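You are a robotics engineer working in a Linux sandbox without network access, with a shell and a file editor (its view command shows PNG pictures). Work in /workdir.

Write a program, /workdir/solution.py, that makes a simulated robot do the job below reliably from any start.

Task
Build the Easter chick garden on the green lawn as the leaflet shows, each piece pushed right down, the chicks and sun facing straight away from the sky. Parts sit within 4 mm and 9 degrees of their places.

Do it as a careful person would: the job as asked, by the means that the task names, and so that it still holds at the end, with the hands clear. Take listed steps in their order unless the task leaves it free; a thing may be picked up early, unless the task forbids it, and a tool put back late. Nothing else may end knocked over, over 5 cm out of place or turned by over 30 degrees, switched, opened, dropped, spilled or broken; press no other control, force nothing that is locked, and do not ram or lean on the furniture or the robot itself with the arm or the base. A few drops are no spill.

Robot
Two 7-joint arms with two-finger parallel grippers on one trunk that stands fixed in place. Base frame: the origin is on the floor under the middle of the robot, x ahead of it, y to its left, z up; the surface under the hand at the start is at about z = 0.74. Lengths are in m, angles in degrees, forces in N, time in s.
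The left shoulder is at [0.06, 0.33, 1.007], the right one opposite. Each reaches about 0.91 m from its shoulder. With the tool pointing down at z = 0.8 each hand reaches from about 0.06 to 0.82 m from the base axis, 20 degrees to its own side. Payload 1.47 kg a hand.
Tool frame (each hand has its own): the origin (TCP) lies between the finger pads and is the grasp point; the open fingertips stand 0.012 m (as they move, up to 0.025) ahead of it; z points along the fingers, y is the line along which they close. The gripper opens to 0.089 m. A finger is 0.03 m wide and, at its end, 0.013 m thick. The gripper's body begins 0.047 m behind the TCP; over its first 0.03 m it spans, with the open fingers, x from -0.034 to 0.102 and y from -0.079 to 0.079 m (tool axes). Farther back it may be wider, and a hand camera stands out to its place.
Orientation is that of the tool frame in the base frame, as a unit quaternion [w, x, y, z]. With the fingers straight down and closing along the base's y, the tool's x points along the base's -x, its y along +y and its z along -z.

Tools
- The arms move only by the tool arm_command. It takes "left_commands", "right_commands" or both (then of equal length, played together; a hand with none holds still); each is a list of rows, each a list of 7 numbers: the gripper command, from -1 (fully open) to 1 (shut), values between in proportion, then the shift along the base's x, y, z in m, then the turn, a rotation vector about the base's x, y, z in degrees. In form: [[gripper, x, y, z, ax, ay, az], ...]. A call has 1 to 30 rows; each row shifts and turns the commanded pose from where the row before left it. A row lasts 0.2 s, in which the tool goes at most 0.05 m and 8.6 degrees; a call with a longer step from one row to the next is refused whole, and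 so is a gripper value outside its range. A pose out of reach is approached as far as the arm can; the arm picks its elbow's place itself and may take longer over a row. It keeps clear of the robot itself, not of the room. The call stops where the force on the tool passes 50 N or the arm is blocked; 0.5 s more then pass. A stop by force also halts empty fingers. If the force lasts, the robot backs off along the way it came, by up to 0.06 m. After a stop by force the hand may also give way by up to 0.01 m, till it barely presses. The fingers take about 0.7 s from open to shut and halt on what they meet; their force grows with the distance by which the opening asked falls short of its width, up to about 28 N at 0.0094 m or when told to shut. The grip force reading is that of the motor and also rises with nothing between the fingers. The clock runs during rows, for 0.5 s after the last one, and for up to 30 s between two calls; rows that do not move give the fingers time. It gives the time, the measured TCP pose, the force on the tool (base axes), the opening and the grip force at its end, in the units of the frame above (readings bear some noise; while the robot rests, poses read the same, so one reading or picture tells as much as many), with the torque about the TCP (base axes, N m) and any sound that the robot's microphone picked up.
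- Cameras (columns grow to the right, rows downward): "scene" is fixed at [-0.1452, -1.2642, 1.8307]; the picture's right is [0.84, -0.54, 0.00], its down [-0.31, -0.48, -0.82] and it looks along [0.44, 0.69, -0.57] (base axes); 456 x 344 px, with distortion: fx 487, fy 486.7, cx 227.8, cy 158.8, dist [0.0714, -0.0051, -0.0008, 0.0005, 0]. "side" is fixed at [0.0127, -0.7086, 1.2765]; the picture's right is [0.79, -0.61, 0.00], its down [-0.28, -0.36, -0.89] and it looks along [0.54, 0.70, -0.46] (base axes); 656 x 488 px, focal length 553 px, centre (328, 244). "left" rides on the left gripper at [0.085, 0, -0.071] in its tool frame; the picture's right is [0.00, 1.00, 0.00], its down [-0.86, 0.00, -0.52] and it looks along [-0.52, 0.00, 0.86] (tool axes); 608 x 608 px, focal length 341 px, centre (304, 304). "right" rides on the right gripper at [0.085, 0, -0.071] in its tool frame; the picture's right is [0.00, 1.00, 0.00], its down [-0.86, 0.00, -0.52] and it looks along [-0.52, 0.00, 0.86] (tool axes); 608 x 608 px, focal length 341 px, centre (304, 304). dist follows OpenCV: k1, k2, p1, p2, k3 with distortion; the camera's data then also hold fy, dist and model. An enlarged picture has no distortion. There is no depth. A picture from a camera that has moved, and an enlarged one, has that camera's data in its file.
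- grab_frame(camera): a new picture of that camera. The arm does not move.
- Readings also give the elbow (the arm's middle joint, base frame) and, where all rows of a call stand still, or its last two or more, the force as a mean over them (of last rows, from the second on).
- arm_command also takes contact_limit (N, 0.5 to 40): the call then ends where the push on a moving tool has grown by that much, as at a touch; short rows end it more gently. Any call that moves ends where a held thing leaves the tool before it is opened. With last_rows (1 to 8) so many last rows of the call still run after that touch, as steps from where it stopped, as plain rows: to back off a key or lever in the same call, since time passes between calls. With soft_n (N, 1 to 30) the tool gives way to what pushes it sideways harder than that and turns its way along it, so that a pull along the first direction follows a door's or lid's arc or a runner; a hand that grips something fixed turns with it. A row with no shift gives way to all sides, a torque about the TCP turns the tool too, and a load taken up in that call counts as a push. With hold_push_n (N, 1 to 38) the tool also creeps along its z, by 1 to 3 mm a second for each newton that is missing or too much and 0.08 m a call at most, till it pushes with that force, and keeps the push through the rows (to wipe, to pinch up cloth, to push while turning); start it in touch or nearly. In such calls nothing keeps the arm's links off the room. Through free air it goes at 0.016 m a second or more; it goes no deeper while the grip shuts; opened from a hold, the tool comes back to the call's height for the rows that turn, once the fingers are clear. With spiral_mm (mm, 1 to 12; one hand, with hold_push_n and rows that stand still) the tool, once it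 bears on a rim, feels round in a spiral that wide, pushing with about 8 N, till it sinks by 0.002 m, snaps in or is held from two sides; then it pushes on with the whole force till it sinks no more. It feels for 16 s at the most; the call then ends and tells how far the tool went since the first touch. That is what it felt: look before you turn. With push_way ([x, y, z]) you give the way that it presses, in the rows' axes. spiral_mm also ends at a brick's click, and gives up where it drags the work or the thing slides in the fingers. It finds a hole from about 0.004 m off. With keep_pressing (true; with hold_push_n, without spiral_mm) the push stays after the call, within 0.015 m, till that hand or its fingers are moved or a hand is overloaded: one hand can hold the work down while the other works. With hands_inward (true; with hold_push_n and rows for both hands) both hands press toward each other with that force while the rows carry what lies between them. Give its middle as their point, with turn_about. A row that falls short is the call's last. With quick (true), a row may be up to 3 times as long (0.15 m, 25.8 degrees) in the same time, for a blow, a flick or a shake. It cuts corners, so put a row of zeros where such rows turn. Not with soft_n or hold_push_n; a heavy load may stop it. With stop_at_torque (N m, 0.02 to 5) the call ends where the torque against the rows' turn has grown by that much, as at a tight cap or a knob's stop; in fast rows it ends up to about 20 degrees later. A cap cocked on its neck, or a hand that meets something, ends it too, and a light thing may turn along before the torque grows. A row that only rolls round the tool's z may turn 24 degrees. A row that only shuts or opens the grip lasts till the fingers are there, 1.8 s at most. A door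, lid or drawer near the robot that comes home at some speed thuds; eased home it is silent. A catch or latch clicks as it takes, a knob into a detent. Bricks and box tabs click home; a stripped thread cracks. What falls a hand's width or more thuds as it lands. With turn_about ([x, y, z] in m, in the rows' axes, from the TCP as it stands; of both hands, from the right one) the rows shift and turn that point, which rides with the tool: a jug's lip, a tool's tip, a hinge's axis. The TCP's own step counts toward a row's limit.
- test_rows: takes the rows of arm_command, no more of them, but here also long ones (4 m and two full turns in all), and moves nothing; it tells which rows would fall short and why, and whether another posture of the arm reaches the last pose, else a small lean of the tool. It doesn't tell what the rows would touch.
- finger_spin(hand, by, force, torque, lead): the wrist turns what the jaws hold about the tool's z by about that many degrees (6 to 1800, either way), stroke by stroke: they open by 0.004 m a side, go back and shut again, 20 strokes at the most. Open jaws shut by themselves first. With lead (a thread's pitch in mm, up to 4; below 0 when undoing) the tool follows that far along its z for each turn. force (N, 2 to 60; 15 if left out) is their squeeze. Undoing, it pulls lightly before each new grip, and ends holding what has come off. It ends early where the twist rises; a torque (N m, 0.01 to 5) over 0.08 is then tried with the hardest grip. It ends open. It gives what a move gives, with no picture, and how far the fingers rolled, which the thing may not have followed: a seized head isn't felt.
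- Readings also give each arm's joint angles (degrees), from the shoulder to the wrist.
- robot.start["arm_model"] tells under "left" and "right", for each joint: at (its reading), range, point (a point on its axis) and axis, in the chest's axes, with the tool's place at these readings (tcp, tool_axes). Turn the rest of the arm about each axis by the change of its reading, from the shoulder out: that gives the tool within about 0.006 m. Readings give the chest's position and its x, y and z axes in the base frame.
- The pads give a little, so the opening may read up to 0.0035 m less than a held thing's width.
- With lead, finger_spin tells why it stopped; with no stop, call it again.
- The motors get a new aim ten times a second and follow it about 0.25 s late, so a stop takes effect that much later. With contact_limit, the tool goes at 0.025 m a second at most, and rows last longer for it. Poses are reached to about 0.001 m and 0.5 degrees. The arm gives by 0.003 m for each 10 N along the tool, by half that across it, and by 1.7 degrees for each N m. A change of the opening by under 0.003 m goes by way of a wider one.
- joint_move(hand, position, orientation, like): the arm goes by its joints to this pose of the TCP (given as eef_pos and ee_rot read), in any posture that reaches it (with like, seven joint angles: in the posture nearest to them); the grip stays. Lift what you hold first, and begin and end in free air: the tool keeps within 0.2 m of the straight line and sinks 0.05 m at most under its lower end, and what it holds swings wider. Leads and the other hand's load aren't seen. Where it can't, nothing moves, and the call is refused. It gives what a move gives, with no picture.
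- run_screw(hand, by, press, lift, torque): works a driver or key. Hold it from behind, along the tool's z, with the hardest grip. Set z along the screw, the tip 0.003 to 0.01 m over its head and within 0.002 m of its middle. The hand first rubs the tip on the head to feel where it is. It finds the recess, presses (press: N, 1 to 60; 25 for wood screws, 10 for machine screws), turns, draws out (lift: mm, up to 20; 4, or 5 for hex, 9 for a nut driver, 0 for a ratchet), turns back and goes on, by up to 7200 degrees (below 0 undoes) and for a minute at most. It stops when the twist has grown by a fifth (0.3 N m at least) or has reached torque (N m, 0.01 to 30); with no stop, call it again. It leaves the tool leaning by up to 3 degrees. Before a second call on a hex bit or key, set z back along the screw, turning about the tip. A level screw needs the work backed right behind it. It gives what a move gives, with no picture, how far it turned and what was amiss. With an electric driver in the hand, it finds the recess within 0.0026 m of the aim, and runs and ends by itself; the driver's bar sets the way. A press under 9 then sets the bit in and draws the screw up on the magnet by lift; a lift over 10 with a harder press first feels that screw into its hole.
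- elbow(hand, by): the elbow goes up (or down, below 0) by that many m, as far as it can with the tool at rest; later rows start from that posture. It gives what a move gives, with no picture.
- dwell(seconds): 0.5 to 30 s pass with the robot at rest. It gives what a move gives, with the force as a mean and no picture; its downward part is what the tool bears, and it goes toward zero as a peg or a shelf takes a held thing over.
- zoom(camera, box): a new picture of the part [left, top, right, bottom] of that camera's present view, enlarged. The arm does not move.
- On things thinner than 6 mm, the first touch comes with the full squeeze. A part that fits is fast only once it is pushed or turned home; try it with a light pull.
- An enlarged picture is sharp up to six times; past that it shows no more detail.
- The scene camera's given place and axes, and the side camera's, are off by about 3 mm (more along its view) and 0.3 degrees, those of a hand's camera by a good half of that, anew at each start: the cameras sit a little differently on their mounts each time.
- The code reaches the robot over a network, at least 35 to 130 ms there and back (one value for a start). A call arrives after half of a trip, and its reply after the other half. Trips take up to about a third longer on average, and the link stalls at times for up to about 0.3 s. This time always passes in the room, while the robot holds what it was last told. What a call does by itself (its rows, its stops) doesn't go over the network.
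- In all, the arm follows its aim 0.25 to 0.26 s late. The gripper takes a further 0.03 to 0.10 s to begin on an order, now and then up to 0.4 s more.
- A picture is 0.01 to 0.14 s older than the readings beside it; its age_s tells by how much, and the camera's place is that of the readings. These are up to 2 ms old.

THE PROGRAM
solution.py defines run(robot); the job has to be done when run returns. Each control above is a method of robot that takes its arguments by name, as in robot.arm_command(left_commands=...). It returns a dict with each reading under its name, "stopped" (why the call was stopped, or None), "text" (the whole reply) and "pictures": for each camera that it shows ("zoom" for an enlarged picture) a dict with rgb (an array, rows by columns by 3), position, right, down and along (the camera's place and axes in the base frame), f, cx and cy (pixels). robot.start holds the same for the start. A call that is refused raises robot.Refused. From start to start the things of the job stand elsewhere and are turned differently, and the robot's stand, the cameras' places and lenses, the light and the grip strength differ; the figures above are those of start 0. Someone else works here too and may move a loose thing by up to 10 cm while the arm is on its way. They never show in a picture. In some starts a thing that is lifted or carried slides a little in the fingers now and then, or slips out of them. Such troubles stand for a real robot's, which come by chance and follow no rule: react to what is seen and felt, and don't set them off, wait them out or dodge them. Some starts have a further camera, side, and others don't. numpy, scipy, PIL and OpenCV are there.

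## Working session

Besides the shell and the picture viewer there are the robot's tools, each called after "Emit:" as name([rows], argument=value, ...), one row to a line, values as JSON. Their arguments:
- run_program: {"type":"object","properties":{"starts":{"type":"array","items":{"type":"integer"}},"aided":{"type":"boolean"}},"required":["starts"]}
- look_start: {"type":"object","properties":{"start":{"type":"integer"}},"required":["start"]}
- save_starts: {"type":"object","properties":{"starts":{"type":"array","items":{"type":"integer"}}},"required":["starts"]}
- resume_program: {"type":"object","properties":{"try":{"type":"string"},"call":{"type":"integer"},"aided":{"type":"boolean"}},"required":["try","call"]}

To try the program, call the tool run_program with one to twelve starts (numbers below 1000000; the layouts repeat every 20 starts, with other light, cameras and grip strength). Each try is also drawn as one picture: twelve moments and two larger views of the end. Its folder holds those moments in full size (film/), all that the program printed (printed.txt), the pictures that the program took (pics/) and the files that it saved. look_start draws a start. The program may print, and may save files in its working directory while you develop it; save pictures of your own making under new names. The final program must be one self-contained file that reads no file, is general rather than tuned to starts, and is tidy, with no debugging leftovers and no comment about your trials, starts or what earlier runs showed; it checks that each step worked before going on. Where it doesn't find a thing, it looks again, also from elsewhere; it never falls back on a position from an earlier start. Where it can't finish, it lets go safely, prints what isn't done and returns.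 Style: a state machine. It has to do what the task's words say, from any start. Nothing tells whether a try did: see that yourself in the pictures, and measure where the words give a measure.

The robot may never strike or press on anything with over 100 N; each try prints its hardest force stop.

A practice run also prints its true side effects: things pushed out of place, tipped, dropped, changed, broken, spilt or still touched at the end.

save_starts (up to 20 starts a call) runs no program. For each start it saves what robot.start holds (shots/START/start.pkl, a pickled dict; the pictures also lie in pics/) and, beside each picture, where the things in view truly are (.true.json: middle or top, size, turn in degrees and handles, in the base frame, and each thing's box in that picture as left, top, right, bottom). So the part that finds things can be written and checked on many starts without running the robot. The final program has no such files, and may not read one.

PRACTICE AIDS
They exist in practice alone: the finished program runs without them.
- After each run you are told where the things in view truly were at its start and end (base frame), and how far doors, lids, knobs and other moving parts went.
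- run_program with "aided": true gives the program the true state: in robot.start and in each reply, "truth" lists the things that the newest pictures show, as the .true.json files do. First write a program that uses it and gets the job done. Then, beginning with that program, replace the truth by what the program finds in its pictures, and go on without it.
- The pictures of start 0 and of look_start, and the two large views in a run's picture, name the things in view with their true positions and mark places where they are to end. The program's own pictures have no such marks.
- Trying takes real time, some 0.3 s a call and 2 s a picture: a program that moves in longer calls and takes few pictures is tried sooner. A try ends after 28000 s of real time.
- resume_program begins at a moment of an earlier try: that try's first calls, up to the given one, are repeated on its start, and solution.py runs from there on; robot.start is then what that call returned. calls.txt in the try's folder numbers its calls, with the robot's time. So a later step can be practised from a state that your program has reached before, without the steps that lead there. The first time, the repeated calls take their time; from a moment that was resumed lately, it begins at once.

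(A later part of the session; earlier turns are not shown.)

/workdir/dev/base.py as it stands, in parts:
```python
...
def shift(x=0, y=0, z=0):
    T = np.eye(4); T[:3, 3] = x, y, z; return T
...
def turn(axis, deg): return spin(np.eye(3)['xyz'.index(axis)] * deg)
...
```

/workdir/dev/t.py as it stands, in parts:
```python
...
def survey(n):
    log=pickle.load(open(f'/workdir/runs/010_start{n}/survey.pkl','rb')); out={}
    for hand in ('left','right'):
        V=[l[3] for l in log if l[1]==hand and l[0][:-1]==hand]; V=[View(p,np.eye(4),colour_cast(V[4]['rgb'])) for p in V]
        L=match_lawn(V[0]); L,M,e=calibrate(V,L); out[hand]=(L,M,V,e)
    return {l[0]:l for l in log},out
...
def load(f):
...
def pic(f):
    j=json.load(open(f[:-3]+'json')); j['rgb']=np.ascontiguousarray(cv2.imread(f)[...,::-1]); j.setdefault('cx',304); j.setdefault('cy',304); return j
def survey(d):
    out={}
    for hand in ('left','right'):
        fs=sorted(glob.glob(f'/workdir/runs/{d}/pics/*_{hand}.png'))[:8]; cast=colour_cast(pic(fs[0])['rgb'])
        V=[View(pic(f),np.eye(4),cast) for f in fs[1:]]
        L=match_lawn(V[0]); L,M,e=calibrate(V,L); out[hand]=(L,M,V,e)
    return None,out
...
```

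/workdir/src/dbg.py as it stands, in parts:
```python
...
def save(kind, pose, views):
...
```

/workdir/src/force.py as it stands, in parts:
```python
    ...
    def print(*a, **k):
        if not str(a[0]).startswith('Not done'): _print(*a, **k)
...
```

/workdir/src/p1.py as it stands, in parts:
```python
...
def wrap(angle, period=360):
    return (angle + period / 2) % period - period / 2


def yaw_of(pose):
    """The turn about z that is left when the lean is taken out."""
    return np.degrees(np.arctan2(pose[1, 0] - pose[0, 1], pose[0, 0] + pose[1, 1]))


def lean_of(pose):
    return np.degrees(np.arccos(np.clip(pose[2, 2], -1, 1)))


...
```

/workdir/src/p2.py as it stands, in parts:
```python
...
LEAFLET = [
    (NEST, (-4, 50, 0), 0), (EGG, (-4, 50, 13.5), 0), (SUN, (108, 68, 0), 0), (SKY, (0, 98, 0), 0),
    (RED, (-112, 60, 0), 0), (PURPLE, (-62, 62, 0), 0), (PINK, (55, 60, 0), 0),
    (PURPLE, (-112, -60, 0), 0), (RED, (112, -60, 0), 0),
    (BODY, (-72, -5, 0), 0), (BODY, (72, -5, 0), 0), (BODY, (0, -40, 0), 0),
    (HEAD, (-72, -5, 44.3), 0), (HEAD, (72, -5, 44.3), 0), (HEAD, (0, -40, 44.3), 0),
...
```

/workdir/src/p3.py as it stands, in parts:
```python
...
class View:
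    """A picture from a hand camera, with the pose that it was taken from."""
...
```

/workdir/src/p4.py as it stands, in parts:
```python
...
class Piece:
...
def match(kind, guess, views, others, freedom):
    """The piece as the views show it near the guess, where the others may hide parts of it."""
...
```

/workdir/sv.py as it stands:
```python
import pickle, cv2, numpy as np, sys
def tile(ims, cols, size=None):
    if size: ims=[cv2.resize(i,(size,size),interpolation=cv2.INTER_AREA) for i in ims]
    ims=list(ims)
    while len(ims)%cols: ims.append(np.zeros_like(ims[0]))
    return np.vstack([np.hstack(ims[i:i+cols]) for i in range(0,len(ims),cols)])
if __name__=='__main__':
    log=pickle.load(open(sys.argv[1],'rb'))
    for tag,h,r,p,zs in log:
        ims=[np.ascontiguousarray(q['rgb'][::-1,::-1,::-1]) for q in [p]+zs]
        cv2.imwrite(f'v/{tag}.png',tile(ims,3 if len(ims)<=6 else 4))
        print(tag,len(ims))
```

Emit:
run_program(starts=[1000,2001,3002,4003,5004,6005])

```text
start 1000: the program ran to its end; ended at 1024 s after 512 calls; force stops 0; side effects: none; picture: runs/026_start1000/film.png
truly, at the start (base frame, m): sky backdrop middle [0.58, 0.367, 0.822], turned 0.0 degrees; foam sun middle [0.71, 0.215, 0.825], turned -90.0 degrees; picket panel middle [0.655, 0.321, 0.787], turned 0.0 degrees; picket panel middle [0.505, 0.321, 0.787], turned 0.0 degrees; picket panel middle [0.655, 0.276, 0.787], turned 0.0 degrees; picket panel middle [0.505, 0.276, 0.787], turned 0.0 degrees; card wicket middle [0.639, 0.215, 0.787], turned -90.0 degrees; raffia nest middle [0.55, 0.212, 0.772], turned -90.0 degrees; striped egg middle [0.46, 0.212, 0.783], turned -90.0 degrees; foam tulip middle [0.456, -0.405, 0.787], turned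 -90.0 degrees; foam tulip middle [0.58, -0.405, 0.787], turned -90.0 degrees; foam tulip middle [0.704, -0.405, 0.787], turned -90.0 degrees; foam tulip middle [0.518, -0.405, 0.787], turned -90.0 degrees; foam tulip middle [0.642, -0.405, 0.787], turned -90.0 degrees; chick body middle [0.471, -0.261, 0.783], turned -70.0 degrees; chick head middle [0.466, -0.337, 0.776], turned -120.0 degrees
truly, at the end (base frame, m): sky backdrop middle [0.643, -0.024, 0.835], turned -90.0 degrees; foam sun middle [0.613, -0.133, 0.838], turned -90.0 degrees; picket panel middle [0.54, -0.172, 0.8], turned 0.0 degrees; picket panel middle [0.447, -0.112, 0.8], turned -90.0 degrees; picket panel middle [0.54, 0.122, 0.8], turned 0.0 degrees; picket panel middle [0.447, 0.064, 0.8], turned 90.0 degrees; card wicket middle [0.447, -0.025, 0.8], turned -90.0 degrees; raffia nest middle [0.595, -0.02, 0.785], turned -92.0 degrees; striped egg middle [0.595, -0.02, 0.81], turned -90.0 degrees; foam tulip middle [0.485, -0.136, 0.8], turned -90.0 degrees; foam tulip middle [0.608, 0.038, 0.8], turned -90.0 degrees; foam tulip middle [0.605, -0.079, 0.8], turned -90.0 degrees; foam tulip middle [0.485, 0.087, 0.8], turned -90.0 degrees; foam tulip middle [0.607, 0.087, 0.8], turned -90.0 degrees; chick body middle [0.541, -0.096, 0.796], turned -90.0 degrees; chick head middle [0.535, -0.096, 0.833], turned -90.0 degrees

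start 2001: the program ran to its end; ended at 941 s after 464 calls; force stops 0; side effects: none; picture: runs/026_start2001/film.png
truly, at the start (base frame, m): sky backdrop middle [0.58, 0.367, 0.822], turned 0.0 degrees; foam sun middle [0.71, 0.215, 0.825], turned -90.0 degrees; picket panel middle [0.655, 0.321, 0.787], turned 0.0 degrees; picket panel middle [0.505, 0.321, 0.787], turned 0.0 degrees; picket panel middle [0.655, 0.276, 0.787], turned 0.0 degrees; picket panel middle [0.505, 0.276, 0.787], turned 0.0 degrees; card wicket middle [0.639, 0.215, 0.787], turned -90.0 degrees; raffia nest middle [0.55, 0.212, 0.772], turned -90.0 degrees; striped egg middle [0.46, 0.212, 0.783], turned -90.0 degrees; foam tulip middle [0.456, -0.405, 0.787], turned -90.0 degrees; foam tulip middle [0.58, -0.405, 0.787], turned -90.0 degrees; foam tulip middle [0.704, -0.405, 0.787], turned -90.0 degrees; foam tulip middle [0.518, -0.405, 0.787], turned -90.0 degrees; foam tulip middle [0.642, -0.405, 0.787], turned -90.0 degrees; chick body middle [0.471, -0.262, 0.783], turned -70.0 degrees; chick head middle [0.466, -0.338, 0.776], turned -120.0 degrees
truly, at the end (base frame, m): sky backdrop middle [0.643, -0.025, 0.835], turned -90.0 degrees; foam sun middle [0.613, -0.133, 0.838], turned -90.0 degrees; picket panel middle [0.539, -0.173, 0.8], turned 0.0 degrees; picket panel middle [0.446, -0.113, 0.8], turned 90.0 degrees; picket panel middle [0.54, 0.123, 0.8], turned 0.0 degrees; picket panel middle [0.447, 0.063, 0.8], turned 90.0 degrees; card wicket middle [0.447, -0.025, 0.8], turned -90.0 degrees; raffia nest middle [0.595, -0.021, 0.785], turned -90.0 degrees; striped egg middle [0.595, -0.02, 0.81], turned -90.0 degrees; foam tulip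 middle [0.485, -0.137, 0.8], turned -90.0 degrees; foam tulip middle [0.607, 0.037, 0.8], turned -90.0 degrees; foam tulip middle [0.605, -0.08, 0.8], turned -90.0 degrees; foam tulip middle [0.485, 0.088, 0.8], turned -90.0 degrees; foam tulip middle [0.605, 0.087, 0.8], turned -90.0 degrees; chick body middle [0.541, -0.097, 0.796], turned -89.0 degrees; chick head middle [0.535, -0.096, 0.833], turned -90.0 degrees

start 3002: the program ran to its end; ended at 1274 s after 625 calls; force stops 0; side effects: none; picture: runs/026_start3002/film.png
truly, at the start (base frame, m): sky backdrop middle [0.58, 0.367, 0.822], turned 0.0 degrees; foam sun middle [0.71, 0.215, 0.825], turned -90.0 degrees; picket panel middle [0.655, 0.321, 0.787], turned 0.0 degrees; picket panel middle [0.505, 0.321, 0.787], turned 0.0 degrees; picket panel middle [0.655, 0.276, 0.787], turned 0.0 degrees; picket panel middle [0.505, 0.276, 0.787], turned 0.0 degrees; card wicket middle [0.639, 0.215, 0.787], turned -90.0 degrees; raffia nest middle [0.55, 0.212, 0.772], turned -90.0 degrees; striped egg middle [0.46, 0.212, 0.783], turned -90.0 degrees; foam tulip middle [0.456, -0.405, 0.787], turned -90.0 degrees; foam tulip middle [0.58, -0.405, 0.787], turned -90.0 degrees; foam tulip middle [0.704, -0.405, 0.787], turned -90.0 degrees; foam tulip middle [0.518, -0.405, 0.787], turned -90.0 degrees; foam tulip middle [0.642, -0.405, 0.787], turned -90.0 degrees; chick body middle [0.471, -0.262, 0.783], turned -70.0 degrees; chick head middle [0.466, -0.338, 0.776], turned -120.0 degrees
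truly, at the end (base frame, m): sky backdrop middle [0.643, -0.024, 0.835], turned -90.0 degrees; foam sun middle [0.614, -0.133, 0.838], turned -90.0 degrees; picket panel middle [0.541, -0.173, 0.8], turned 0.0 degrees; picket panel middle [0.447, -0.114, 0.8], turned -90.0 degrees; picket panel middle [0.54, 0.123, 0.8], turned 0.0 degrees; picket panel middle [0.447, 0.063, 0.8], turned -90.0 degrees; card wicket middle [0.446, -0.025, 0.8], turned -90.0 degrees; raffia nest middle [0.595, -0.021, 0.785], turned -91.0 degrees; striped egg middle [0.595, -0.022, 0.81], turned -90.0 degrees; foam tulip middle [0.486, -0.137, 0.8], turned -90.0 degrees; foam tulip middle [0.609, 0.035, 0.8], turned -90.0 degrees; foam tulip middle [0.606, -0.08, 0.8], turned -104.0 degrees; foam tulip middle [0.486, 0.088, 0.8], turned -89.0 degrees; foam tulip middle [0.605, 0.087, 0.8], turned -90.0 degrees; chick body middle [0.542, -0.098, 0.796], turned -91.0 degrees; chick head middle [0.536, -0.098, 0.833], turned -90.0 degrees

start 4003: the program ran to its end; ended at 991 s after 515 calls; force stops 0; side effects: none; picture: runs/026_start4003/film.png
truly, at the start (base frame, m): sky backdrop middle [0.58, 0.367, 0.822], turned 0.0 degrees; foam sun middle [0.71, 0.215, 0.825], turned -90.0 degrees; picket panel middle [0.655, 0.321, 0.787], turned 0.0 degrees; picket panel middle [0.505, 0.321, 0.787], turned 0.0 degrees; picket panel middle [0.655, 0.276, 0.787], turned 0.0 degrees; picket panel middle [0.505, 0.276, 0.787], turned 0.0 degrees; card wicket middle [0.639, 0.215, 0.787], turned -90.0 degrees; raffia nest middle [0.55, 0.212, 0.772], turned -90.0 degrees; striped egg middle [0.46, 0.212, 0.783], turned -90.0 degrees; foam tulip middle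 [0.456, -0.405, 0.787], turned -90.0 degrees; foam tulip middle [0.58, -0.405, 0.787], turned -90.0 degrees; foam tulip middle [0.704, -0.405, 0.787], turned -90.0 degrees; foam tulip middle [0.518, -0.405, 0.787], turned -90.0 degrees; foam tulip middle [0.642, -0.405, 0.787], turned -90.0 degrees; chick body middle [0.471, -0.262, 0.783], turned -70.0 degrees; chick head middle [0.466, -0.338, 0.776], turned -120.0 degrees
truly, at the end (base frame, m): sky backdrop middle [0.643, -0.024, 0.835], turned -90.0 degrees; foam sun middle [0.613, -0.133, 0.838], turned -90.0 degrees; picket panel middle [0.54, -0.174, 0.8], turned 0.0 degrees; picket panel middle [0.449, -0.113, 0.8], turned 90.0 degrees; picket panel middle [0.539, 0.124, 0.8], turned 0.0 degrees; picket panel middle [0.447, 0.064, 0.8], turned -90.0 degrees; card wicket middle [0.446, -0.025, 0.8], turned -90.0 degrees; raffia nest middle [0.595, -0.02, 0.785], turned -91.0 degrees; striped egg middle [0.595, -0.02, 0.81], turned -89.0 degrees; foam tulip middle [0.485, -0.137, 0.8], turned -69.0 degrees; foam tulip middle [0.607, 0.038, 0.8], turned -112.0 degrees; foam tulip middle [0.606, -0.079, 0.8], turned -90.0 degrees; foam tulip middle [0.484, 0.089, 0.8], turned -90.0 degrees; foam tulip middle [0.607, 0.089, 0.8], turned -90.0 degrees; chick body middle [0.542, -0.097, 0.796], turned -90.0 degrees; chick head middle [0.536, -0.097, 0.833], turned -90.0 degrees

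start 5004: the program ran to its end; ended at 1079 s after 541 calls; force stops 0; side effects: none; picture: runs/026_start5004/film.png
truly, at the start (base frame, m): sky backdrop middle [0.58, 0.367, 0.822], turned 0.0 degrees; foam sun middle [0.71, 0.215, 0.825], turned -90.0 degrees; picket panel middle [0.655, 0.321, 0.787], turned 0.0 degrees; picket panel middle [0.505, 0.321, 0.787], turned 0.0 degrees; picket panel middle [0.655, 0.276, 0.787], turned 0.0 degrees; picket panel middle [0.505, 0.276, 0.787], turned 0.0 degrees; card wicket middle [0.639, 0.215, 0.787], turned -90.0 degrees; raffia nest middle [0.55, 0.212, 0.772], turned -90.0 degrees; striped egg middle [0.46, 0.212, 0.783], turned -90.0 degrees; foam tulip middle [0.456, -0.405, 0.787], turned -90.0 degrees; foam tulip middle [0.58, -0.405, 0.787], turned -90.0 degrees; foam tulip middle [0.704, -0.405, 0.787], turned -90.0 degrees; foam tulip middle [0.518, -0.405, 0.787], turned -90.0 degrees; foam tulip middle [0.642, -0.405, 0.787], turned -90.0 degrees; chick body middle [0.471, -0.262, 0.783], turned -70.0 degrees; chick head middle [0.466, -0.338, 0.776], turned -120.0 degrees
truly, at the end (base frame, m): sky backdrop middle [0.643, -0.025, 0.835], turned -90.0 degrees; foam sun middle [0.613, -0.133, 0.838], turned -90.0 degrees; picket panel middle [0.54, -0.172, 0.8], turned 0.0 degrees; picket panel middle [0.446, -0.113, 0.8], turned 90.0 degrees; picket panel middle [0.539, 0.123, 0.8], turned 0.0 degrees; picket panel middle [0.449, 0.063, 0.8], turned 90.0 degrees; card wicket middle [0.447, -0.025, 0.8], turned -90.0 degrees; raffia nest middle [0.595, -0.02, 0.785], turned -89.0 degrees; striped egg middle [0.595, -0.02, 0.81], turned -90.0 degrees; foam tulip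 middle [0.486, -0.137, 0.8], turned -90.0 degrees; foam tulip middle [0.607, 0.037, 0.8], turned -90.0 degrees; foam tulip middle [0.605, -0.079, 0.8], turned -90.0 degrees; foam tulip middle [0.485, 0.088, 0.8], turned -90.0 degrees; foam tulip middle [0.605, 0.087, 0.8], turned -90.0 degrees; chick body middle [0.541, -0.096, 0.796], turned -90.0 degrees; chick head middle [0.535, -0.096, 0.833], turned -90.0 degrees

start 6005: the program ran to its end; ended at 1039 s after 549 calls; force stops 0; side effects: none; picture: runs/026_start6005/film.png
truly, at the start (base frame, m): sky backdrop middle [0.58, 0.367, 0.822], turned 0.0 degrees; foam sun middle [0.71, 0.215, 0.825], turned -90.0 degrees; picket panel middle [0.655, 0.321, 0.787], turned 0.0 degrees; picket panel middle [0.505, 0.321, 0.787], turned 0.0 degrees; picket panel middle [0.655, 0.276, 0.787], turned 0.0 degrees; picket panel middle [0.505, 0.276, 0.787], turned 0.0 degrees; card wicket middle [0.639, 0.215, 0.787], turned -90.0 degrees; raffia nest middle [0.55, 0.212, 0.772], turned -90.0 degrees; striped egg middle [0.46, 0.212, 0.783], turned -90.0 degrees; foam tulip middle [0.456, -0.405, 0.787], turned -90.0 degrees; foam tulip middle [0.58, -0.405, 0.787], turned -90.0 degrees; foam tulip middle [0.704, -0.405, 0.787], turned -90.0 degrees; foam tulip middle [0.518, -0.405, 0.787], turned -90.0 degrees; foam tulip middle [0.642, -0.405, 0.787], turned -90.0 degrees; chick body middle [0.471, -0.262, 0.783], turned -70.0 degrees; chick head middle [0.466, -0.338, 0.776], turned -120.0 degrees
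truly, at the end (base frame, m): sky backdrop middle [0.643, -0.024, 0.835], turned -90.0 degrees; foam sun middle [0.613, -0.132, 0.838], turned -90.0 degrees; picket panel middle [0.541, -0.174, 0.8], turned 0.0 degrees; picket panel middle [0.447, -0.113, 0.8], turned 90.0 degrees; picket panel middle [0.54, 0.124, 0.8], turned 0.0 degrees; picket panel middle [0.447, 0.064, 0.8], turned -90.0 degrees; card wicket middle [0.448, -0.025, 0.8], turned -90.0 degrees; raffia nest middle [0.595, -0.02, 0.785], turned -91.0 degrees; striped egg middle [0.596, -0.02, 0.81], turned -90.0 degrees; foam tulip middle [0.486, -0.136, 0.8], turned -153.0 degrees; foam tulip middle [0.606, 0.039, 0.8], turned -90.0 degrees; foam tulip middle [0.605, -0.079, 0.8], turned -90.0 degrees; foam tulip middle [0.485, 0.088, 0.8], turned -90.0 degrees; foam tulip middle [0.605, 0.088, 0.8], turned -90.0 degrees; chick body middle [0.542, -0.096, 0.796], turned -91.0 degrees; chick head middle [0.535, -0.096, 0.833], turned -90.0 degrees
```

```bash
cd /workdir/dev; cat t.py | head -40; ls ../runs/026_start3002/pics | tail -8; tail -12 ../runs/026_start3002/calls.txt | cut -c1-120; ls ../runs/026_start3002/film
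```

```text
import sys, pickle, time, json, glob
sys.path.insert(0,'/workdir')
LOG=[]
def log(*a): LOG.append(a)
exec(''.join(open(f'/workdir/src/p{i}.py').read() for i in (1,2,3,4) if glob.glob(f'/workdir/src/p{i}.py')))
from sv import tile
np.set_printoptions(precision=2,suppress=True,linewidth=200)
def toolpose(r,h):
    q=r[h+'_ee_rot']; T=shift(*np.array(r[h+'_eef_pos'])*1000); T[:3,:3]=Rotation.from_quat([*q[1:],q[0]]).as_matrix(); return T
def P_(x, y, yaw): return shift(x, y, 768) @ turn('z', yaw)
TRUE = [(SKY, P_(580, 367, 0)), (SUN, P_(710, 215, -90)), (WICKET, P_(639, 215, -90)), (NEST, P_(550, 212, -90)), (EGG, P_(460, 212, -90))] + [(PANEL, P_(x, y, 0)) for x in (505, 655) for y in (276, 321)] \
  + [(c, P_(x, -405, -90)) for c, x in zip((RED,PURPLE,PURPLE,RED,PINK), (456, 518, 580, 642, 704))] + [(BODY, P_(x, -262, a - 90)) for x, a in ((470, 20), (570, -35), (670, 10))] + [(HEAD, P_(x, -340, a - 90)) for x, a in ((470, -30), (570, 15), (670, -50))]
def overlay(v, things, screens=(), k=1):
    im = cv2.resize(v.rgb[..., ::-1], None, fx=k, fy=k, interpolation=cv2.INTER_CUBIC)
    for s, T in things:
        P,o,c=outline(s,T,v,screens)
        for u in (v.project(apply(T,P))+.5)*k-.5: cv2.circle(im,tuple(int(x) for x in np.clip(u*16,-1e5,1e5)),16,(255,0,255),-1,cv2.LINE_AA,4)
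    return np.ascontiguousarray(im[::-1, ::-1])
def survey(n):
    log=pickle.load(open(f'/workdir/runs/010_start{n}/survey.pkl','rb')); out={}
    for hand in ('left','right'):
        V=[l[3] for l in log if l[1]==hand and l[0][:-1]==hand]; V=[View(p,np.eye(4),colour_cast(V[4]['rgb'])) for p in V]
        L=match_lawn(V[0]); L,M,e=calibrate(V,L); out[hand]=(L,M,V,e)
    return {l[0]:l for l in log},out
KINDS={k.name:k for k,_,_ in LEAFLET}
def load(f):
    d=pickle.load(open(f,'rb')); V=[]; import os
    if 'cast' not in d['views'][0]:
        cs=[colour_cast(cv2.imread(sorted(glob.glob(os.path.dirname(f)+f'/pics/*_{h}.png'))[0])[...,::-1]) for h in ('left','right')]
        def off(c):
            h,s,v=cv2.split(cv2.cvtColor((np.vstack([w['rgb'][::3,::3] for w in d['views']])/c/255).astype(np.float32),cv2.COLOR_RGB2HSV)); m=(abs(h-110)<25)&(s>.35)
            return abs(np.median(h[m])-109) if m.any() else 0
        cast=min(cs,key=off)
    for w in d['views']:
        P=w['pose']; v=View(dict(rgb=w['rgb'],position=P[:3,3]/1000,right=P[:3,0],down=P[:3,1],along=P[:3,2],f=w['f'],cx=w['c'][0]+.5,cy=w['c'][1]+.5),np.eye(4),w['cast'] if 'cast' in w else cast,[(hand_solid(88),p) for p in w['screens']])
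        V.append(v)
    return d,V,[Piece(KINDS[n],p) for n,p in d['pieces']]
def pic(f):
    j=json.load(open(f[:-3]+'json')); j['rgb']=np.ascontiguousarray(cv2.imread(f)[...,::-1]); j.setdefault('cx',304); j.setdefault('cy',304); return j
def survey(d):
672_zoom.json
672_zoom.png
674_zoom.json
674_zoom.png
676_zoom.json
676_zoom.png
678_zoom.json
678_zoom.png
614 1237.8 s arm_command
615 1237.9 s zoom
616 1250.5 s arm_command
617 1250.5 s zoom
618 1255.1 s arm_command
619 1255.2 s zoom
620 1259.8 s arm_command
621 1259.9 s zoom
622 1264.5 s arm_command
623 1264.5 s zoom
624 1272.1 s arm_command
625 1273.5 s arm_command
00_0s.png
01_41s.png
02_113s.png
03_162s.png
04_229s.png
05_320s.png
06_395s.png
07_549s.png
08_757s.png
09_935s.png
10_1098s.png
11_1274s.png
```

```bash
cd /workdir/dev; sed -n '40,52p' t.py; cat > endm.py <<'E'
from t import *
import os
ims=[]
for d in sys.argv[1:]:
    _,o=survey(d); R=f'/workdir/runs/{d}'
    Z=[(f,json.load(open(f[:-3]+'json'))) for f in sorted(glob.glob(R+'/pics/*_zoom.png'),key=lambda f:int(os.path.basename(f).split('_')[0]))]
    wide=[i for i,(f,j) in enumerate(Z) if j['f']<600]; last=wide[-3:]
    P=[pic(Z[i][0]) for i in last]; best=None
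    for h in ('left','right'):
        L,M,V0,_=o[h]; V=[View(p,M,V0[0].cast) for p in P]
        ps=[Piece(k,L@shift(*xyz)@turn('z',a),1) for k,xyz,a in LEAFLET]
        F=[match(p.kind,p.pose,V,[q for q in ps if q is not p],(1,1,3,2,2,10)) for p in ps]
        E=[inv(p.pose)@f.pose for p,f in zip(ps,F)]; sc=-np.median([norm(e[:3,3]) for e in E])
        if best is None or sc>best[0]: best=sc,ps,F,E
    _,ps,F,E=best
    off=[norm(f.middle-p.middle) for p,f in zip(ps,F)]; yaw=[abs(wrap(yaw_of(e),p.kind.period)) if p.kind.period else 0 for p,e in zip(ps,E)]; lean=[lean_of(e) for e in E]; up=[e[2,3] for e in E]; sup=[f.support for f in F]
    w=lambda v,s=1:f'{s*max(s*np.array(v)):.1f} ({ps[int(np.argmax(s*np.array(v)))].kind.name.split()[-1]})'
    print(d,'later pics',len(Z)-1-last[-1],'| off',w(off),'up',w(up),'yaw',w(yaw),'lean',w(lean),'min support',w(sup,-1),'| chicks off',f'{max(off[9:15]):.1f} yaw {max(yaw[9:15]):.1f} up {max(up[9:15]):.1f}',flush=True)
    ims.append(cv2.resize(P[0]['rgb'][::-1,::-1,::-1][60:-100],(500,368),interpolation=cv2.INTER_AREA))
while len(ims)%3: ims.append(ims[0]*0)
cv2.imwrite('/workdir/v/ends.png',np.vstack([np.hstack(ims[i:i+3]) for i in range(0,len(ims),3)]))
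E
python endm.py $(cd ../runs; ls -d 026_*)
```

```text
def survey(d):
    out={}
    for hand in ('left','right'):
        fs=sorted(glob.glob(f'/workdir/runs/{d}/pics/*_{hand}.png'))[:8]; cast=colour_cast(pic(fs[0])['rgb'])
        V=[View(pic(f),np.eye(4),cast) for f in fs[1:]]
        L=match_lawn(V[0]); L,M,e=calibrate(V,L); out[hand]=(L,M,V,e)
    return None,out
import resource
026_start1000 later pics 0 | off 2.0 (tulip) up 1.3 (tulip) yaw 4.0 (sun) lean 3.4 (panel) min support 0.4 (sun) | chicks off 1.2 yaw 0.9 up 1.0
026_start2001 later pics 0 | off 1.4 (wicket) up 1.3 (tulip) yaw 3.7 (sun) lean 2.4 (panel) min support 0.4 (sun) | chicks off 0.9 yaw 1.0 up 0.9
026_start3002 later pics 4 | off 3.0 (tulip) up 1.2 (egg) yaw 7.3 (sun) lean 4.0 (tulip) min support 0.3 (sun) | chicks off 1.0 yaw 1.0 up 0.7
026_start4003 later pics 0 | off 3.1 (tulip) up 0.8 (body) yaw 2.7 (sun) lean 4.4 (tulip) min support 0.3 (sun) | chicks off 1.2 yaw 1.2 up 0.8
026_start5004 later pics 0 | off 1.8 (tulip) up 1.0 (tulip) yaw 3.3 (sun) lean 4.1 (panel) min support 0.4 (sun) | chicks off 1.3 yaw 1.6 up 0.9
026_start6005 later pics 0 | off 2.4 (tulip) up 1.3 (tulip) yaw 3.4 (sun) lean 3.8 (tulip) min support 0.4 (sun) | chicks off 1.1 yaw 1.9 up 1.0
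```

View /workdir/v/ends.png

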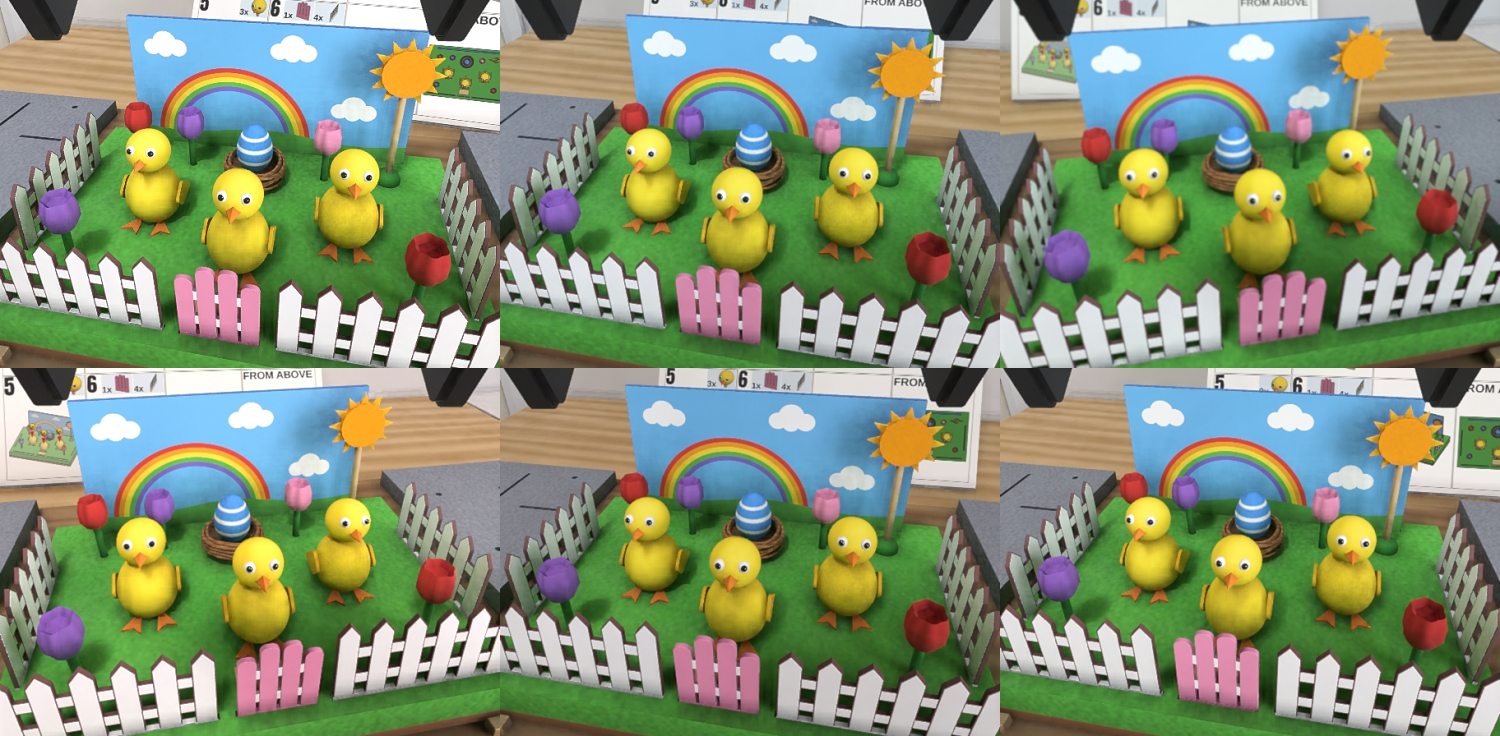

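Emit:
run_program(starts=[7006,8007,9008,10009,11010,12011,13012])

```text
start 7006: the program ran to its end; ended at 962 s after 492 calls; force stops 0; side effects: none; picture: runs/027_start7006/film.png
truly, at the start (base frame, m): sky backdrop middle [0.58, 0.367, 0.822], turned 0.0 degrees; foam sun middle [0.71, 0.215, 0.825], turned -90.0 degrees; picket panel middle [0.655, 0.321, 0.787], turned 0.0 degrees; picket panel middle [0.505, 0.321, 0.787], turned 0.0 degrees; picket panel middle [0.655, 0.276, 0.787], turned 0.0 degrees; picket panel middle [0.505, 0.276, 0.787], turned 0.0 degrees; card wicket middle [0.639, 0.215, 0.787], turned -90.0 degrees; raffia nest middle [0.55, 0.212, 0.772], turned -90.0 degrees; striped egg middle [0.46, 0.212, 0.783], turned -90.0 degrees; foam tulip middle [0.456, -0.405, 0.787], turned -90.0 degrees; foam tulip middle [0.58, -0.405, 0.787], turned -90.0 degrees; foam tulip middle [0.704, -0.405, 0.787], turned -90.0 degrees; foam tulip middle [0.518, -0.405, 0.787], turned -90.0 degrees; foam tulip middle [0.642, -0.405, 0.787], turned -90.0 degrees; chick body middle [0.471, -0.262, 0.783], turned -70.0 degrees; chick head middle [0.466, -0.338, 0.776], turned -120.0 degrees
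truly, at the end (base frame, m): sky backdrop middle [0.644, -0.024, 0.835], turned -90.0 degrees; foam sun middle [0.613, -0.133, 0.838], turned -90.0 degrees; picket panel middle [0.54, -0.174, 0.8], turned 0.0 degrees; picket panel middle [0.448, -0.112, 0.8], turned -90.0 degrees; picket panel middle [0.54, 0.124, 0.8], turned 0.0 degrees; picket panel middle [0.447, 0.064, 0.8], turned -90.0 degrees; card wicket middle [0.446, -0.025, 0.8], turned -90.0 degrees; raffia nest middle [0.595, -0.02, 0.785], turned -90.0 degrees; striped egg middle [0.595, -0.02, 0.81], turned -90.0 degrees; foam tulip middle [0.487, -0.135, 0.8], turned -90.0 degrees; foam tulip middle [0.607, 0.037, 0.8], turned -90.0 degrees; foam tulip middle [0.606, -0.079, 0.8], turned -90.0 degrees; foam tulip middle [0.485, 0.087, 0.8], turned -89.0 degrees; foam tulip middle [0.605, 0.087, 0.8], turned -90.0 degrees; chick body middle [0.542, -0.097, 0.796], turned -89.0 degrees; chick head middle [0.536, -0.097, 0.833], turned -90.0 degrees

start 8007: the program ran to its end; ended at 988 s after 479 calls; force stops 0; side effects: none; picture: runs/027_start8007/film.png
truly, at the start (base frame, m): sky backdrop middle [0.58, 0.367, 0.822], turned 0.0 degrees; foam sun middle [0.71, 0.215, 0.825], turned -90.0 degrees; picket panel middle [0.655, 0.321, 0.787], turned 0.0 degrees; picket panel middle [0.505, 0.321, 0.787], turned 0.0 degrees; picket panel middle [0.655, 0.276, 0.787], turned 0.0 degrees; picket panel middle [0.505, 0.276, 0.787], turned 0.0 degrees; card wicket middle [0.639, 0.215, 0.787], turned -90.0 degrees; raffia nest middle [0.55, 0.212, 0.772], turned -90.0 degrees; striped egg middle [0.46, 0.212, 0.783], turned -90.0 degrees; foam tulip middle [0.456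, -0.405, 0.787], turned -90.0 degrees; foam tulip middle [0.58, -0.405, 0.787], turned -90.0 degrees; foam tulip middle [0.704, -0.405, 0.787], turned -90.0 degrees; foam tulip middle [0.518, -0.405, 0.787], turned -90.0 degrees; foam tulip middle [0.642, -0.405, 0.787], turned -90.0 degrees; chick body middle [0.471, -0.261, 0.783], turned -70.0 degrees; chick head middle [0.466, -0.337, 0.776], turned -120.0 degrees
truly, at the end (base frame, m): sky backdrop middle [0.643, -0.025, 0.835], turned -90.0 degrees; foam sun middle [0.613, -0.134, 0.838], turned -89.0 degrees; picket panel middle [0.539, -0.174, 0.8], turned 0.0 degrees; picket panel middle [0.447, -0.113, 0.8], turned -90.0 degrees; picket panel middle [0.54, 0.123, 0.8], turned 0.0 degrees; picket panel middle [0.447, 0.063, 0.8], turned -90.0 degrees; card wicket middle [0.448, -0.025, 0.8], turned -90.0 degrees; raffia nest middle [0.594, -0.021, 0.785], turned -90.0 degrees; striped egg middle [0.594, -0.021, 0.81], turned -90.0 degrees; foam tulip middle [0.485, -0.137, 0.8], turned -90.0 degrees; foam tulip middle [0.607, 0.037, 0.8], turned -90.0 degrees; foam tulip middle [0.604, -0.08, 0.8], turned -89.0 degrees; foam tulip middle [0.486, 0.085, 0.8], turned -90.0 degrees; foam tulip middle [0.605, 0.087, 0.8], turned -90.0 degrees; chick body middle [0.541, -0.097, 0.796], turned -89.0 degrees; chick head middle [0.535, -0.097, 0.833], turned -89.0 degrees

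start 9008: the program ran to its end; ended at 963 s after 509 calls; force stops 0; side effects: none; picture: runs/027_start9008/film.png
truly, at the start (base frame, m): sky backdrop middle [0.58, 0.367, 0.822], turned 0.0 degrees; foam sun middle [0.71, 0.215, 0.825], turned -90.0 degrees; picket panel middle [0.655, 0.321, 0.787], turned 0.0 degrees; picket panel middle [0.505, 0.321, 0.787], turned 0.0 degrees; picket panel middle [0.655, 0.276, 0.787], turned 0.0 degrees; picket panel middle [0.505, 0.276, 0.787], turned 0.0 degrees; card wicket middle [0.639, 0.215, 0.787], turned -90.0 degrees; raffia nest middle [0.55, 0.212, 0.772], turned -90.0 degrees; striped egg middle [0.46, 0.212, 0.783], turned -90.0 degrees; foam tulip middle [0.456, -0.405, 0.787], turned -90.0 degrees; foam tulip middle [0.58, -0.405, 0.787], turned -90.0 degrees; foam tulip middle [0.704, -0.405, 0.787], turned -90.0 degrees; foam tulip middle [0.518, -0.405, 0.787], turned -90.0 degrees; foam tulip middle [0.642, -0.405, 0.787], turned -90.0 degrees; chick body middle [0.471, -0.261, 0.783], turned -70.0 degrees; chick head middle [0.466, -0.337, 0.776], turned -120.0 degrees
truly, at the end (base frame, m): sky backdrop middle [0.643, -0.024, 0.835], turned -90.0 degrees; foam sun middle [0.614, -0.133, 0.838], turned -90.0 degrees; picket panel middle [0.54, -0.171, 0.8], turned 0.0 degrees; picket panel middle [0.448, -0.112, 0.8], turned 90.0 degrees; picket panel middle [0.54, 0.125, 0.8], turned 0.0 degrees; picket panel middle [0.448, 0.064, 0.8], turned -90.0 degrees; card wicket middle [0.448, -0.024, 0.8], turned -90.0 degrees; raffia nest middle [0.596, -0.02, 0.785], turned -92.0 degrees; striped egg middle [0.596, -0.02, 0.81], turned -90.0 degrees; foam tulip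 middle [0.485, -0.136, 0.8], turned -90.0 degrees; foam tulip middle [0.608, 0.037, 0.8], turned -113.0 degrees; foam tulip middle [0.606, -0.079, 0.8], turned -90.0 degrees; foam tulip middle [0.485, 0.088, 0.8], turned -75.0 degrees; foam tulip middle [0.606, 0.088, 0.8], turned -90.0 degrees; chick body middle [0.542, -0.096, 0.796], turned -90.0 degrees; chick head middle [0.535, -0.097, 0.833], turned -90.0 degrees

start 10009: the program ran to its end; ended at 1002 s after 500 calls; force stops 0; side effects: none; picture: runs/027_start10009/film.png
truly, at the start (base frame, m): sky backdrop middle [0.58, 0.367, 0.822], turned 0.0 degrees; foam sun middle [0.71, 0.215, 0.825], turned -90.0 degrees; picket panel middle [0.655, 0.321, 0.787], turned 0.0 degrees; picket panel middle [0.505, 0.321, 0.787], turned 0.0 degrees; picket panel middle [0.655, 0.276, 0.787], turned 0.0 degrees; picket panel middle [0.505, 0.276, 0.787], turned 0.0 degrees; card wicket middle [0.639, 0.215, 0.787], turned -90.0 degrees; raffia nest middle [0.55, 0.212, 0.772], turned -90.0 degrees; striped egg middle [0.46, 0.212, 0.783], turned -90.0 degrees; foam tulip middle [0.456, -0.405, 0.787], turned -90.0 degrees; foam tulip middle [0.58, -0.405, 0.787], turned -90.0 degrees; foam tulip middle [0.704, -0.405, 0.787], turned -90.0 degrees; foam tulip middle [0.518, -0.405, 0.787], turned -90.0 degrees; foam tulip middle [0.642, -0.405, 0.787], turned -90.0 degrees; chick body middle [0.471, -0.261, 0.783], turned -70.0 degrees; chick head middle [0.466, -0.337, 0.776], turned -120.0 degrees
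truly, at the end (base frame, m): sky backdrop middle [0.644, -0.025, 0.835], turned -90.0 degrees; foam sun middle [0.614, -0.133, 0.838], turned -90.0 degrees; picket panel middle [0.54, -0.173, 0.8], turned 0.0 degrees; picket panel middle [0.448, -0.113, 0.8], turned 90.0 degrees; picket panel middle [0.541, 0.123, 0.8], turned 0.0 degrees; picket panel middle [0.447, 0.064, 0.8], turned -90.0 degrees; card wicket middle [0.446, -0.025, 0.8], turned -90.0 degrees; raffia nest middle [0.596, -0.021, 0.785], turned -90.0 degrees; striped egg middle [0.596, -0.021, 0.81], turned -90.0 degrees; foam tulip middle [0.486, -0.137, 0.8], turned -90.0 degrees; foam tulip middle [0.608, 0.037, 0.8], turned -90.0 degrees; foam tulip middle [0.606, -0.08, 0.8], turned -90.0 degrees; foam tulip middle [0.486, 0.087, 0.8], turned -90.0 degrees; foam tulip middle [0.606, 0.087, 0.8], turned -90.0 degrees; chick body middle [0.542, -0.097, 0.796], turned -90.0 degrees; chick head middle [0.536, -0.096, 0.833], turned -90.0 degrees

start 11010: the program ran to its end; ended at 953 s after 498 calls; force stops 0; side effects: none; picture: runs/027_start11010/film.png
truly, at the start (base frame, m): sky backdrop middle [0.58, 0.367, 0.822], turned 0.0 degrees; foam sun middle [0.71, 0.215, 0.825], turned -90.0 degrees; picket panel middle [0.655, 0.321, 0.787], turned 0.0 degrees; picket panel middle [0.505, 0.321, 0.787], turned 0.0 degrees; picket panel middle [0.655, 0.276, 0.787], turned 0.0 degrees; picket panel middle [0.505, 0.276, 0.787], turned 0.0 degrees; card wicket middle [0.639, 0.215, 0.787], turned -90.0 degrees; raffia nest middle [0.55, 0.212, 0.772], turned -90.0 degrees; striped egg middle [0.46, 0.212, 0.783], turned -90.0 degrees; foam tulip middle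 [0.456, -0.405, 0.787], turned -90.0 degrees; foam tulip middle [0.58, -0.405, 0.787], turned -90.0 degrees; foam tulip middle [0.704, -0.405, 0.787], turned -90.0 degrees; foam tulip middle [0.518, -0.405, 0.787], turned -90.0 degrees; foam tulip middle [0.642, -0.405, 0.787], turned -90.0 degrees; chick body middle [0.471, -0.262, 0.783], turned -70.0 degrees; chick head middle [0.466, -0.338, 0.776], turned -120.0 degrees
truly, at the end (base frame, m): sky backdrop middle [0.643, -0.025, 0.835], turned -90.0 degrees; foam sun middle [0.613, -0.132, 0.838], turned -90.0 degrees; picket panel middle [0.539, -0.173, 0.8], turned 0.0 degrees; picket panel middle [0.447, -0.113, 0.8], turned 90.0 degrees; picket panel middle [0.539, 0.123, 0.8], turned 0.0 degrees; picket panel middle [0.447, 0.064, 0.8], turned -90.0 degrees; card wicket middle [0.447, -0.025, 0.8], turned -90.0 degrees; raffia nest middle [0.594, -0.021, 0.785], turned -88.0 degrees; striped egg middle [0.595, -0.021, 0.81], turned -90.0 degrees; foam tulip middle [0.485, -0.137, 0.8], turned -90.0 degrees; foam tulip middle [0.605, 0.036, 0.8], turned -90.0 degrees; foam tulip middle [0.605, -0.079, 0.8], turned -90.0 degrees; foam tulip middle [0.486, 0.089, 0.8], turned -90.0 degrees; foam tulip middle [0.605, 0.087, 0.8], turned -90.0 degrees; chick body middle [0.541, -0.096, 0.796], turned -89.0 degrees; chick head middle [0.535, -0.096, 0.833], turned -90.0 degrees

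start 12011: the program ran to its end; ended at 1035 s after 548 calls; force stops 0; side effects: none; picture: runs/027_start12011/film.png
truly, at the start (base frame, m): sky backdrop middle [0.58, 0.367, 0.822], turned 0.0 degrees; foam sun middle [0.71, 0.215, 0.825], turned -90.0 degrees; picket panel middle [0.655, 0.321, 0.787], turned 0.0 degrees; picket panel middle [0.505, 0.321, 0.787], turned 0.0 degrees; picket panel middle [0.655, 0.276, 0.787], turned 0.0 degrees; picket panel middle [0.505, 0.276, 0.787], turned 0.0 degrees; card wicket middle [0.639, 0.215, 0.787], turned -90.0 degrees; raffia nest middle [0.55, 0.212, 0.772], turned -90.0 degrees; striped egg middle [0.46, 0.212, 0.783], turned -90.0 degrees; foam tulip middle [0.456, -0.405, 0.787], turned -90.0 degrees; foam tulip middle [0.58, -0.405, 0.787], turned -90.0 degrees; foam tulip middle [0.704, -0.405, 0.787], turned -90.0 degrees; foam tulip middle [0.518, -0.405, 0.787], turned -90.0 degrees; foam tulip middle [0.642, -0.405, 0.787], turned -90.0 degrees; chick body middle [0.471, -0.261, 0.783], turned -70.0 degrees; chick head middle [0.466, -0.337, 0.776], turned -120.0 degrees
truly, at the end (base frame, m): sky backdrop middle [0.643, -0.024, 0.835], turned -90.0 degrees; foam sun middle [0.613, -0.132, 0.838], turned -90.0 degrees; picket panel middle [0.54, -0.173, 0.8], turned 0.0 degrees; picket panel middle [0.446, -0.112, 0.8], turned -90.0 degrees; picket panel middle [0.539, 0.124, 0.8], turned 0.0 degrees; picket panel middle [0.448, 0.064, 0.8], turned -90.0 degrees; card wicket middle [0.447, -0.025, 0.8], turned -90.0 degrees; raffia nest middle [0.595, -0.021, 0.785], turned -90.0 degrees; striped egg middle [0.595, -0.021, 0.81], turned -90.0 degrees; foam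 tulip middle [0.485, -0.137, 0.8], turned -90.0 degrees; foam tulip middle [0.607, 0.038, 0.8], turned -90.0 degrees; foam tulip middle [0.605, -0.08, 0.8], turned -90.0 degrees; foam tulip middle [0.484, 0.089, 0.8], turned -90.0 degrees; foam tulip middle [0.605, 0.087, 0.8], turned -90.0 degrees; chick body middle [0.541, -0.096, 0.796], turned -89.0 degrees; chick head middle [0.535, -0.096, 0.833], turned -90.0 degrees

start 13012: the program ran to its end; ended at 1043 s after 539 calls; force stops 0; side effects: none; picture: runs/027_start13012/film.png
truly, at the start (base frame, m): sky backdrop middle [0.58, 0.367, 0.822], turned 0.0 degrees; foam sun middle [0.71, 0.215, 0.825], turned -90.0 degrees; picket panel middle [0.655, 0.321, 0.787], turned 0.0 degrees; picket panel middle [0.505, 0.321, 0.787], turned 0.0 degrees; picket panel middle [0.655, 0.276, 0.787], turned 0.0 degrees; picket panel middle [0.505, 0.276, 0.787], turned 0.0 degrees; card wicket middle [0.639, 0.215, 0.787], turned -90.0 degrees; raffia nest middle [0.55, 0.212, 0.772], turned -90.0 degrees; striped egg middle [0.46, 0.212, 0.783], turned -90.0 degrees; foam tulip middle [0.456, -0.405, 0.787], turned -90.0 degrees; foam tulip middle [0.58, -0.405, 0.787], turned -90.0 degrees; foam tulip middle [0.704, -0.405, 0.787], turned -90.0 degrees; foam tulip middle [0.518, -0.405, 0.787], turned -90.0 degrees; foam tulip middle [0.642, -0.405, 0.787], turned -90.0 degrees; chick body middle [0.471, -0.261, 0.783], turned -70.0 degrees; chick head middle [0.466, -0.337, 0.776], turned -120.0 degrees
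truly, at the end (base frame, m): sky backdrop middle [0.643, -0.024, 0.835], turned -90.0 degrees; foam sun middle [0.613, -0.132, 0.838], turned -90.0 degrees; picket panel middle [0.54, -0.173, 0.8], turned 0.0 degrees; picket panel middle [0.449, -0.114, 0.8], turned 90.0 degrees; picket panel middle [0.539, 0.124, 0.8], turned 0.0 degrees; picket panel middle [0.448, 0.063, 0.8], turned -90.0 degrees; card wicket middle [0.448, -0.025, 0.8], turned -90.0 degrees; raffia nest middle [0.595, -0.02, 0.785], turned -89.0 degrees; striped egg middle [0.594, -0.02, 0.81], turned -90.0 degrees; foam tulip middle [0.484, -0.139, 0.8], turned -90.0 degrees; foam tulip middle [0.607, 0.038, 0.8], turned -90.0 degrees; foam tulip middle [0.604, -0.078, 0.8], turned -90.0 degrees; foam tulip middle [0.485, 0.087, 0.8], turned -68.0 degrees; foam tulip middle [0.604, 0.087, 0.8], turned -90.0 degrees; chick body middle [0.541, -0.097, 0.796], turned -90.0 degrees; chick head middle [0.535, -0.097, 0.833], turned -90.0 degrees
```

```bash
cd /workdir/dev; python endm.py $(cd ../runs; ls -d 027_*); cd ..; python - <<'E'
from PIL import Image
im=Image.open('/workdir/v/ends.png'); im.resize((1125,828)).save('/workdir/v/ends2.png')
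E
wc -c runs/02[67]_*/printed.txt | tail -15 | tr '\n' ';' | sed 's/runs\///g; s/\/printed.txt//g; s/  */ /g'; md5sum solution.py old/final_a.py
```

```text
027_start10009 later pics 0 | off 2.2 (wicket) up 1.1 (tulip) yaw 4.1 (sun) lean 1.4 (body) min support 0.4 (sun) | chicks off 1.4 yaw 1.1 up 1.0
027_start11010 later pics 0 | off 2.7 (tulip) up 1.4 (tulip) yaw 2.6 (sun) lean 3.0 (tulip) min support 0.4 (sun) | chicks off 1.0 yaw 1.9 up 0.9
027_start12011 later pics 4 | off 5.0 (panel) up 4.4 (panel) yaw 3.9 (sun) lean 2.7 (tulip) min support 0.4 (sun) | chicks off 1.8 yaw 1.4 up 1.4
027_start13012 later pics 0 | off 2.2 (panel) up 1.6 (panel) yaw 3.4 (sun) lean 4.8 (tulip) min support 0.4 (sun) | chicks off 0.8 yaw 1.6 up 0.5
027_start7006 later pics 4 | off 3.0 (tulip) up 0.9 (body) yaw 4.8 (sun) lean 4.3 (tulip) min support 0.3 (sun) | chicks off 1.1 yaw 1.4 up 0.9
027_start8007 later pics 4 | off 2.2 (tulip) up 0.7 (body) yaw 5.8 (sun) lean 3.8 (tulip) min support 0.3 (sun) | chicks off 0.9 yaw 1.5 up 0.7
027_start9008 later pics 0 | off 2.5 (panel) up 1.4 (tulip) yaw 3.0 (sun) lean 3.3 (panel) min support 0.5 (sun) | chicks off 1.2 yaw 2.4 up 0.8
0 026_start1000;0 026_start2001;0 026_start3002;0 026_start4003;0 026_start5004;0 026_start6005;0 027_start10009;0 027_start11010;0 027_start12011;0 027_start13012;0 027_start7006;0 027_start8007;0 027_start9008;0 total;9c0a18c4e340c58d4ec90bda9f8a0d6e  solution.py
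9c0a18c4e340c58d4ec90bda9f8a0d6e  old/final_a.py
```

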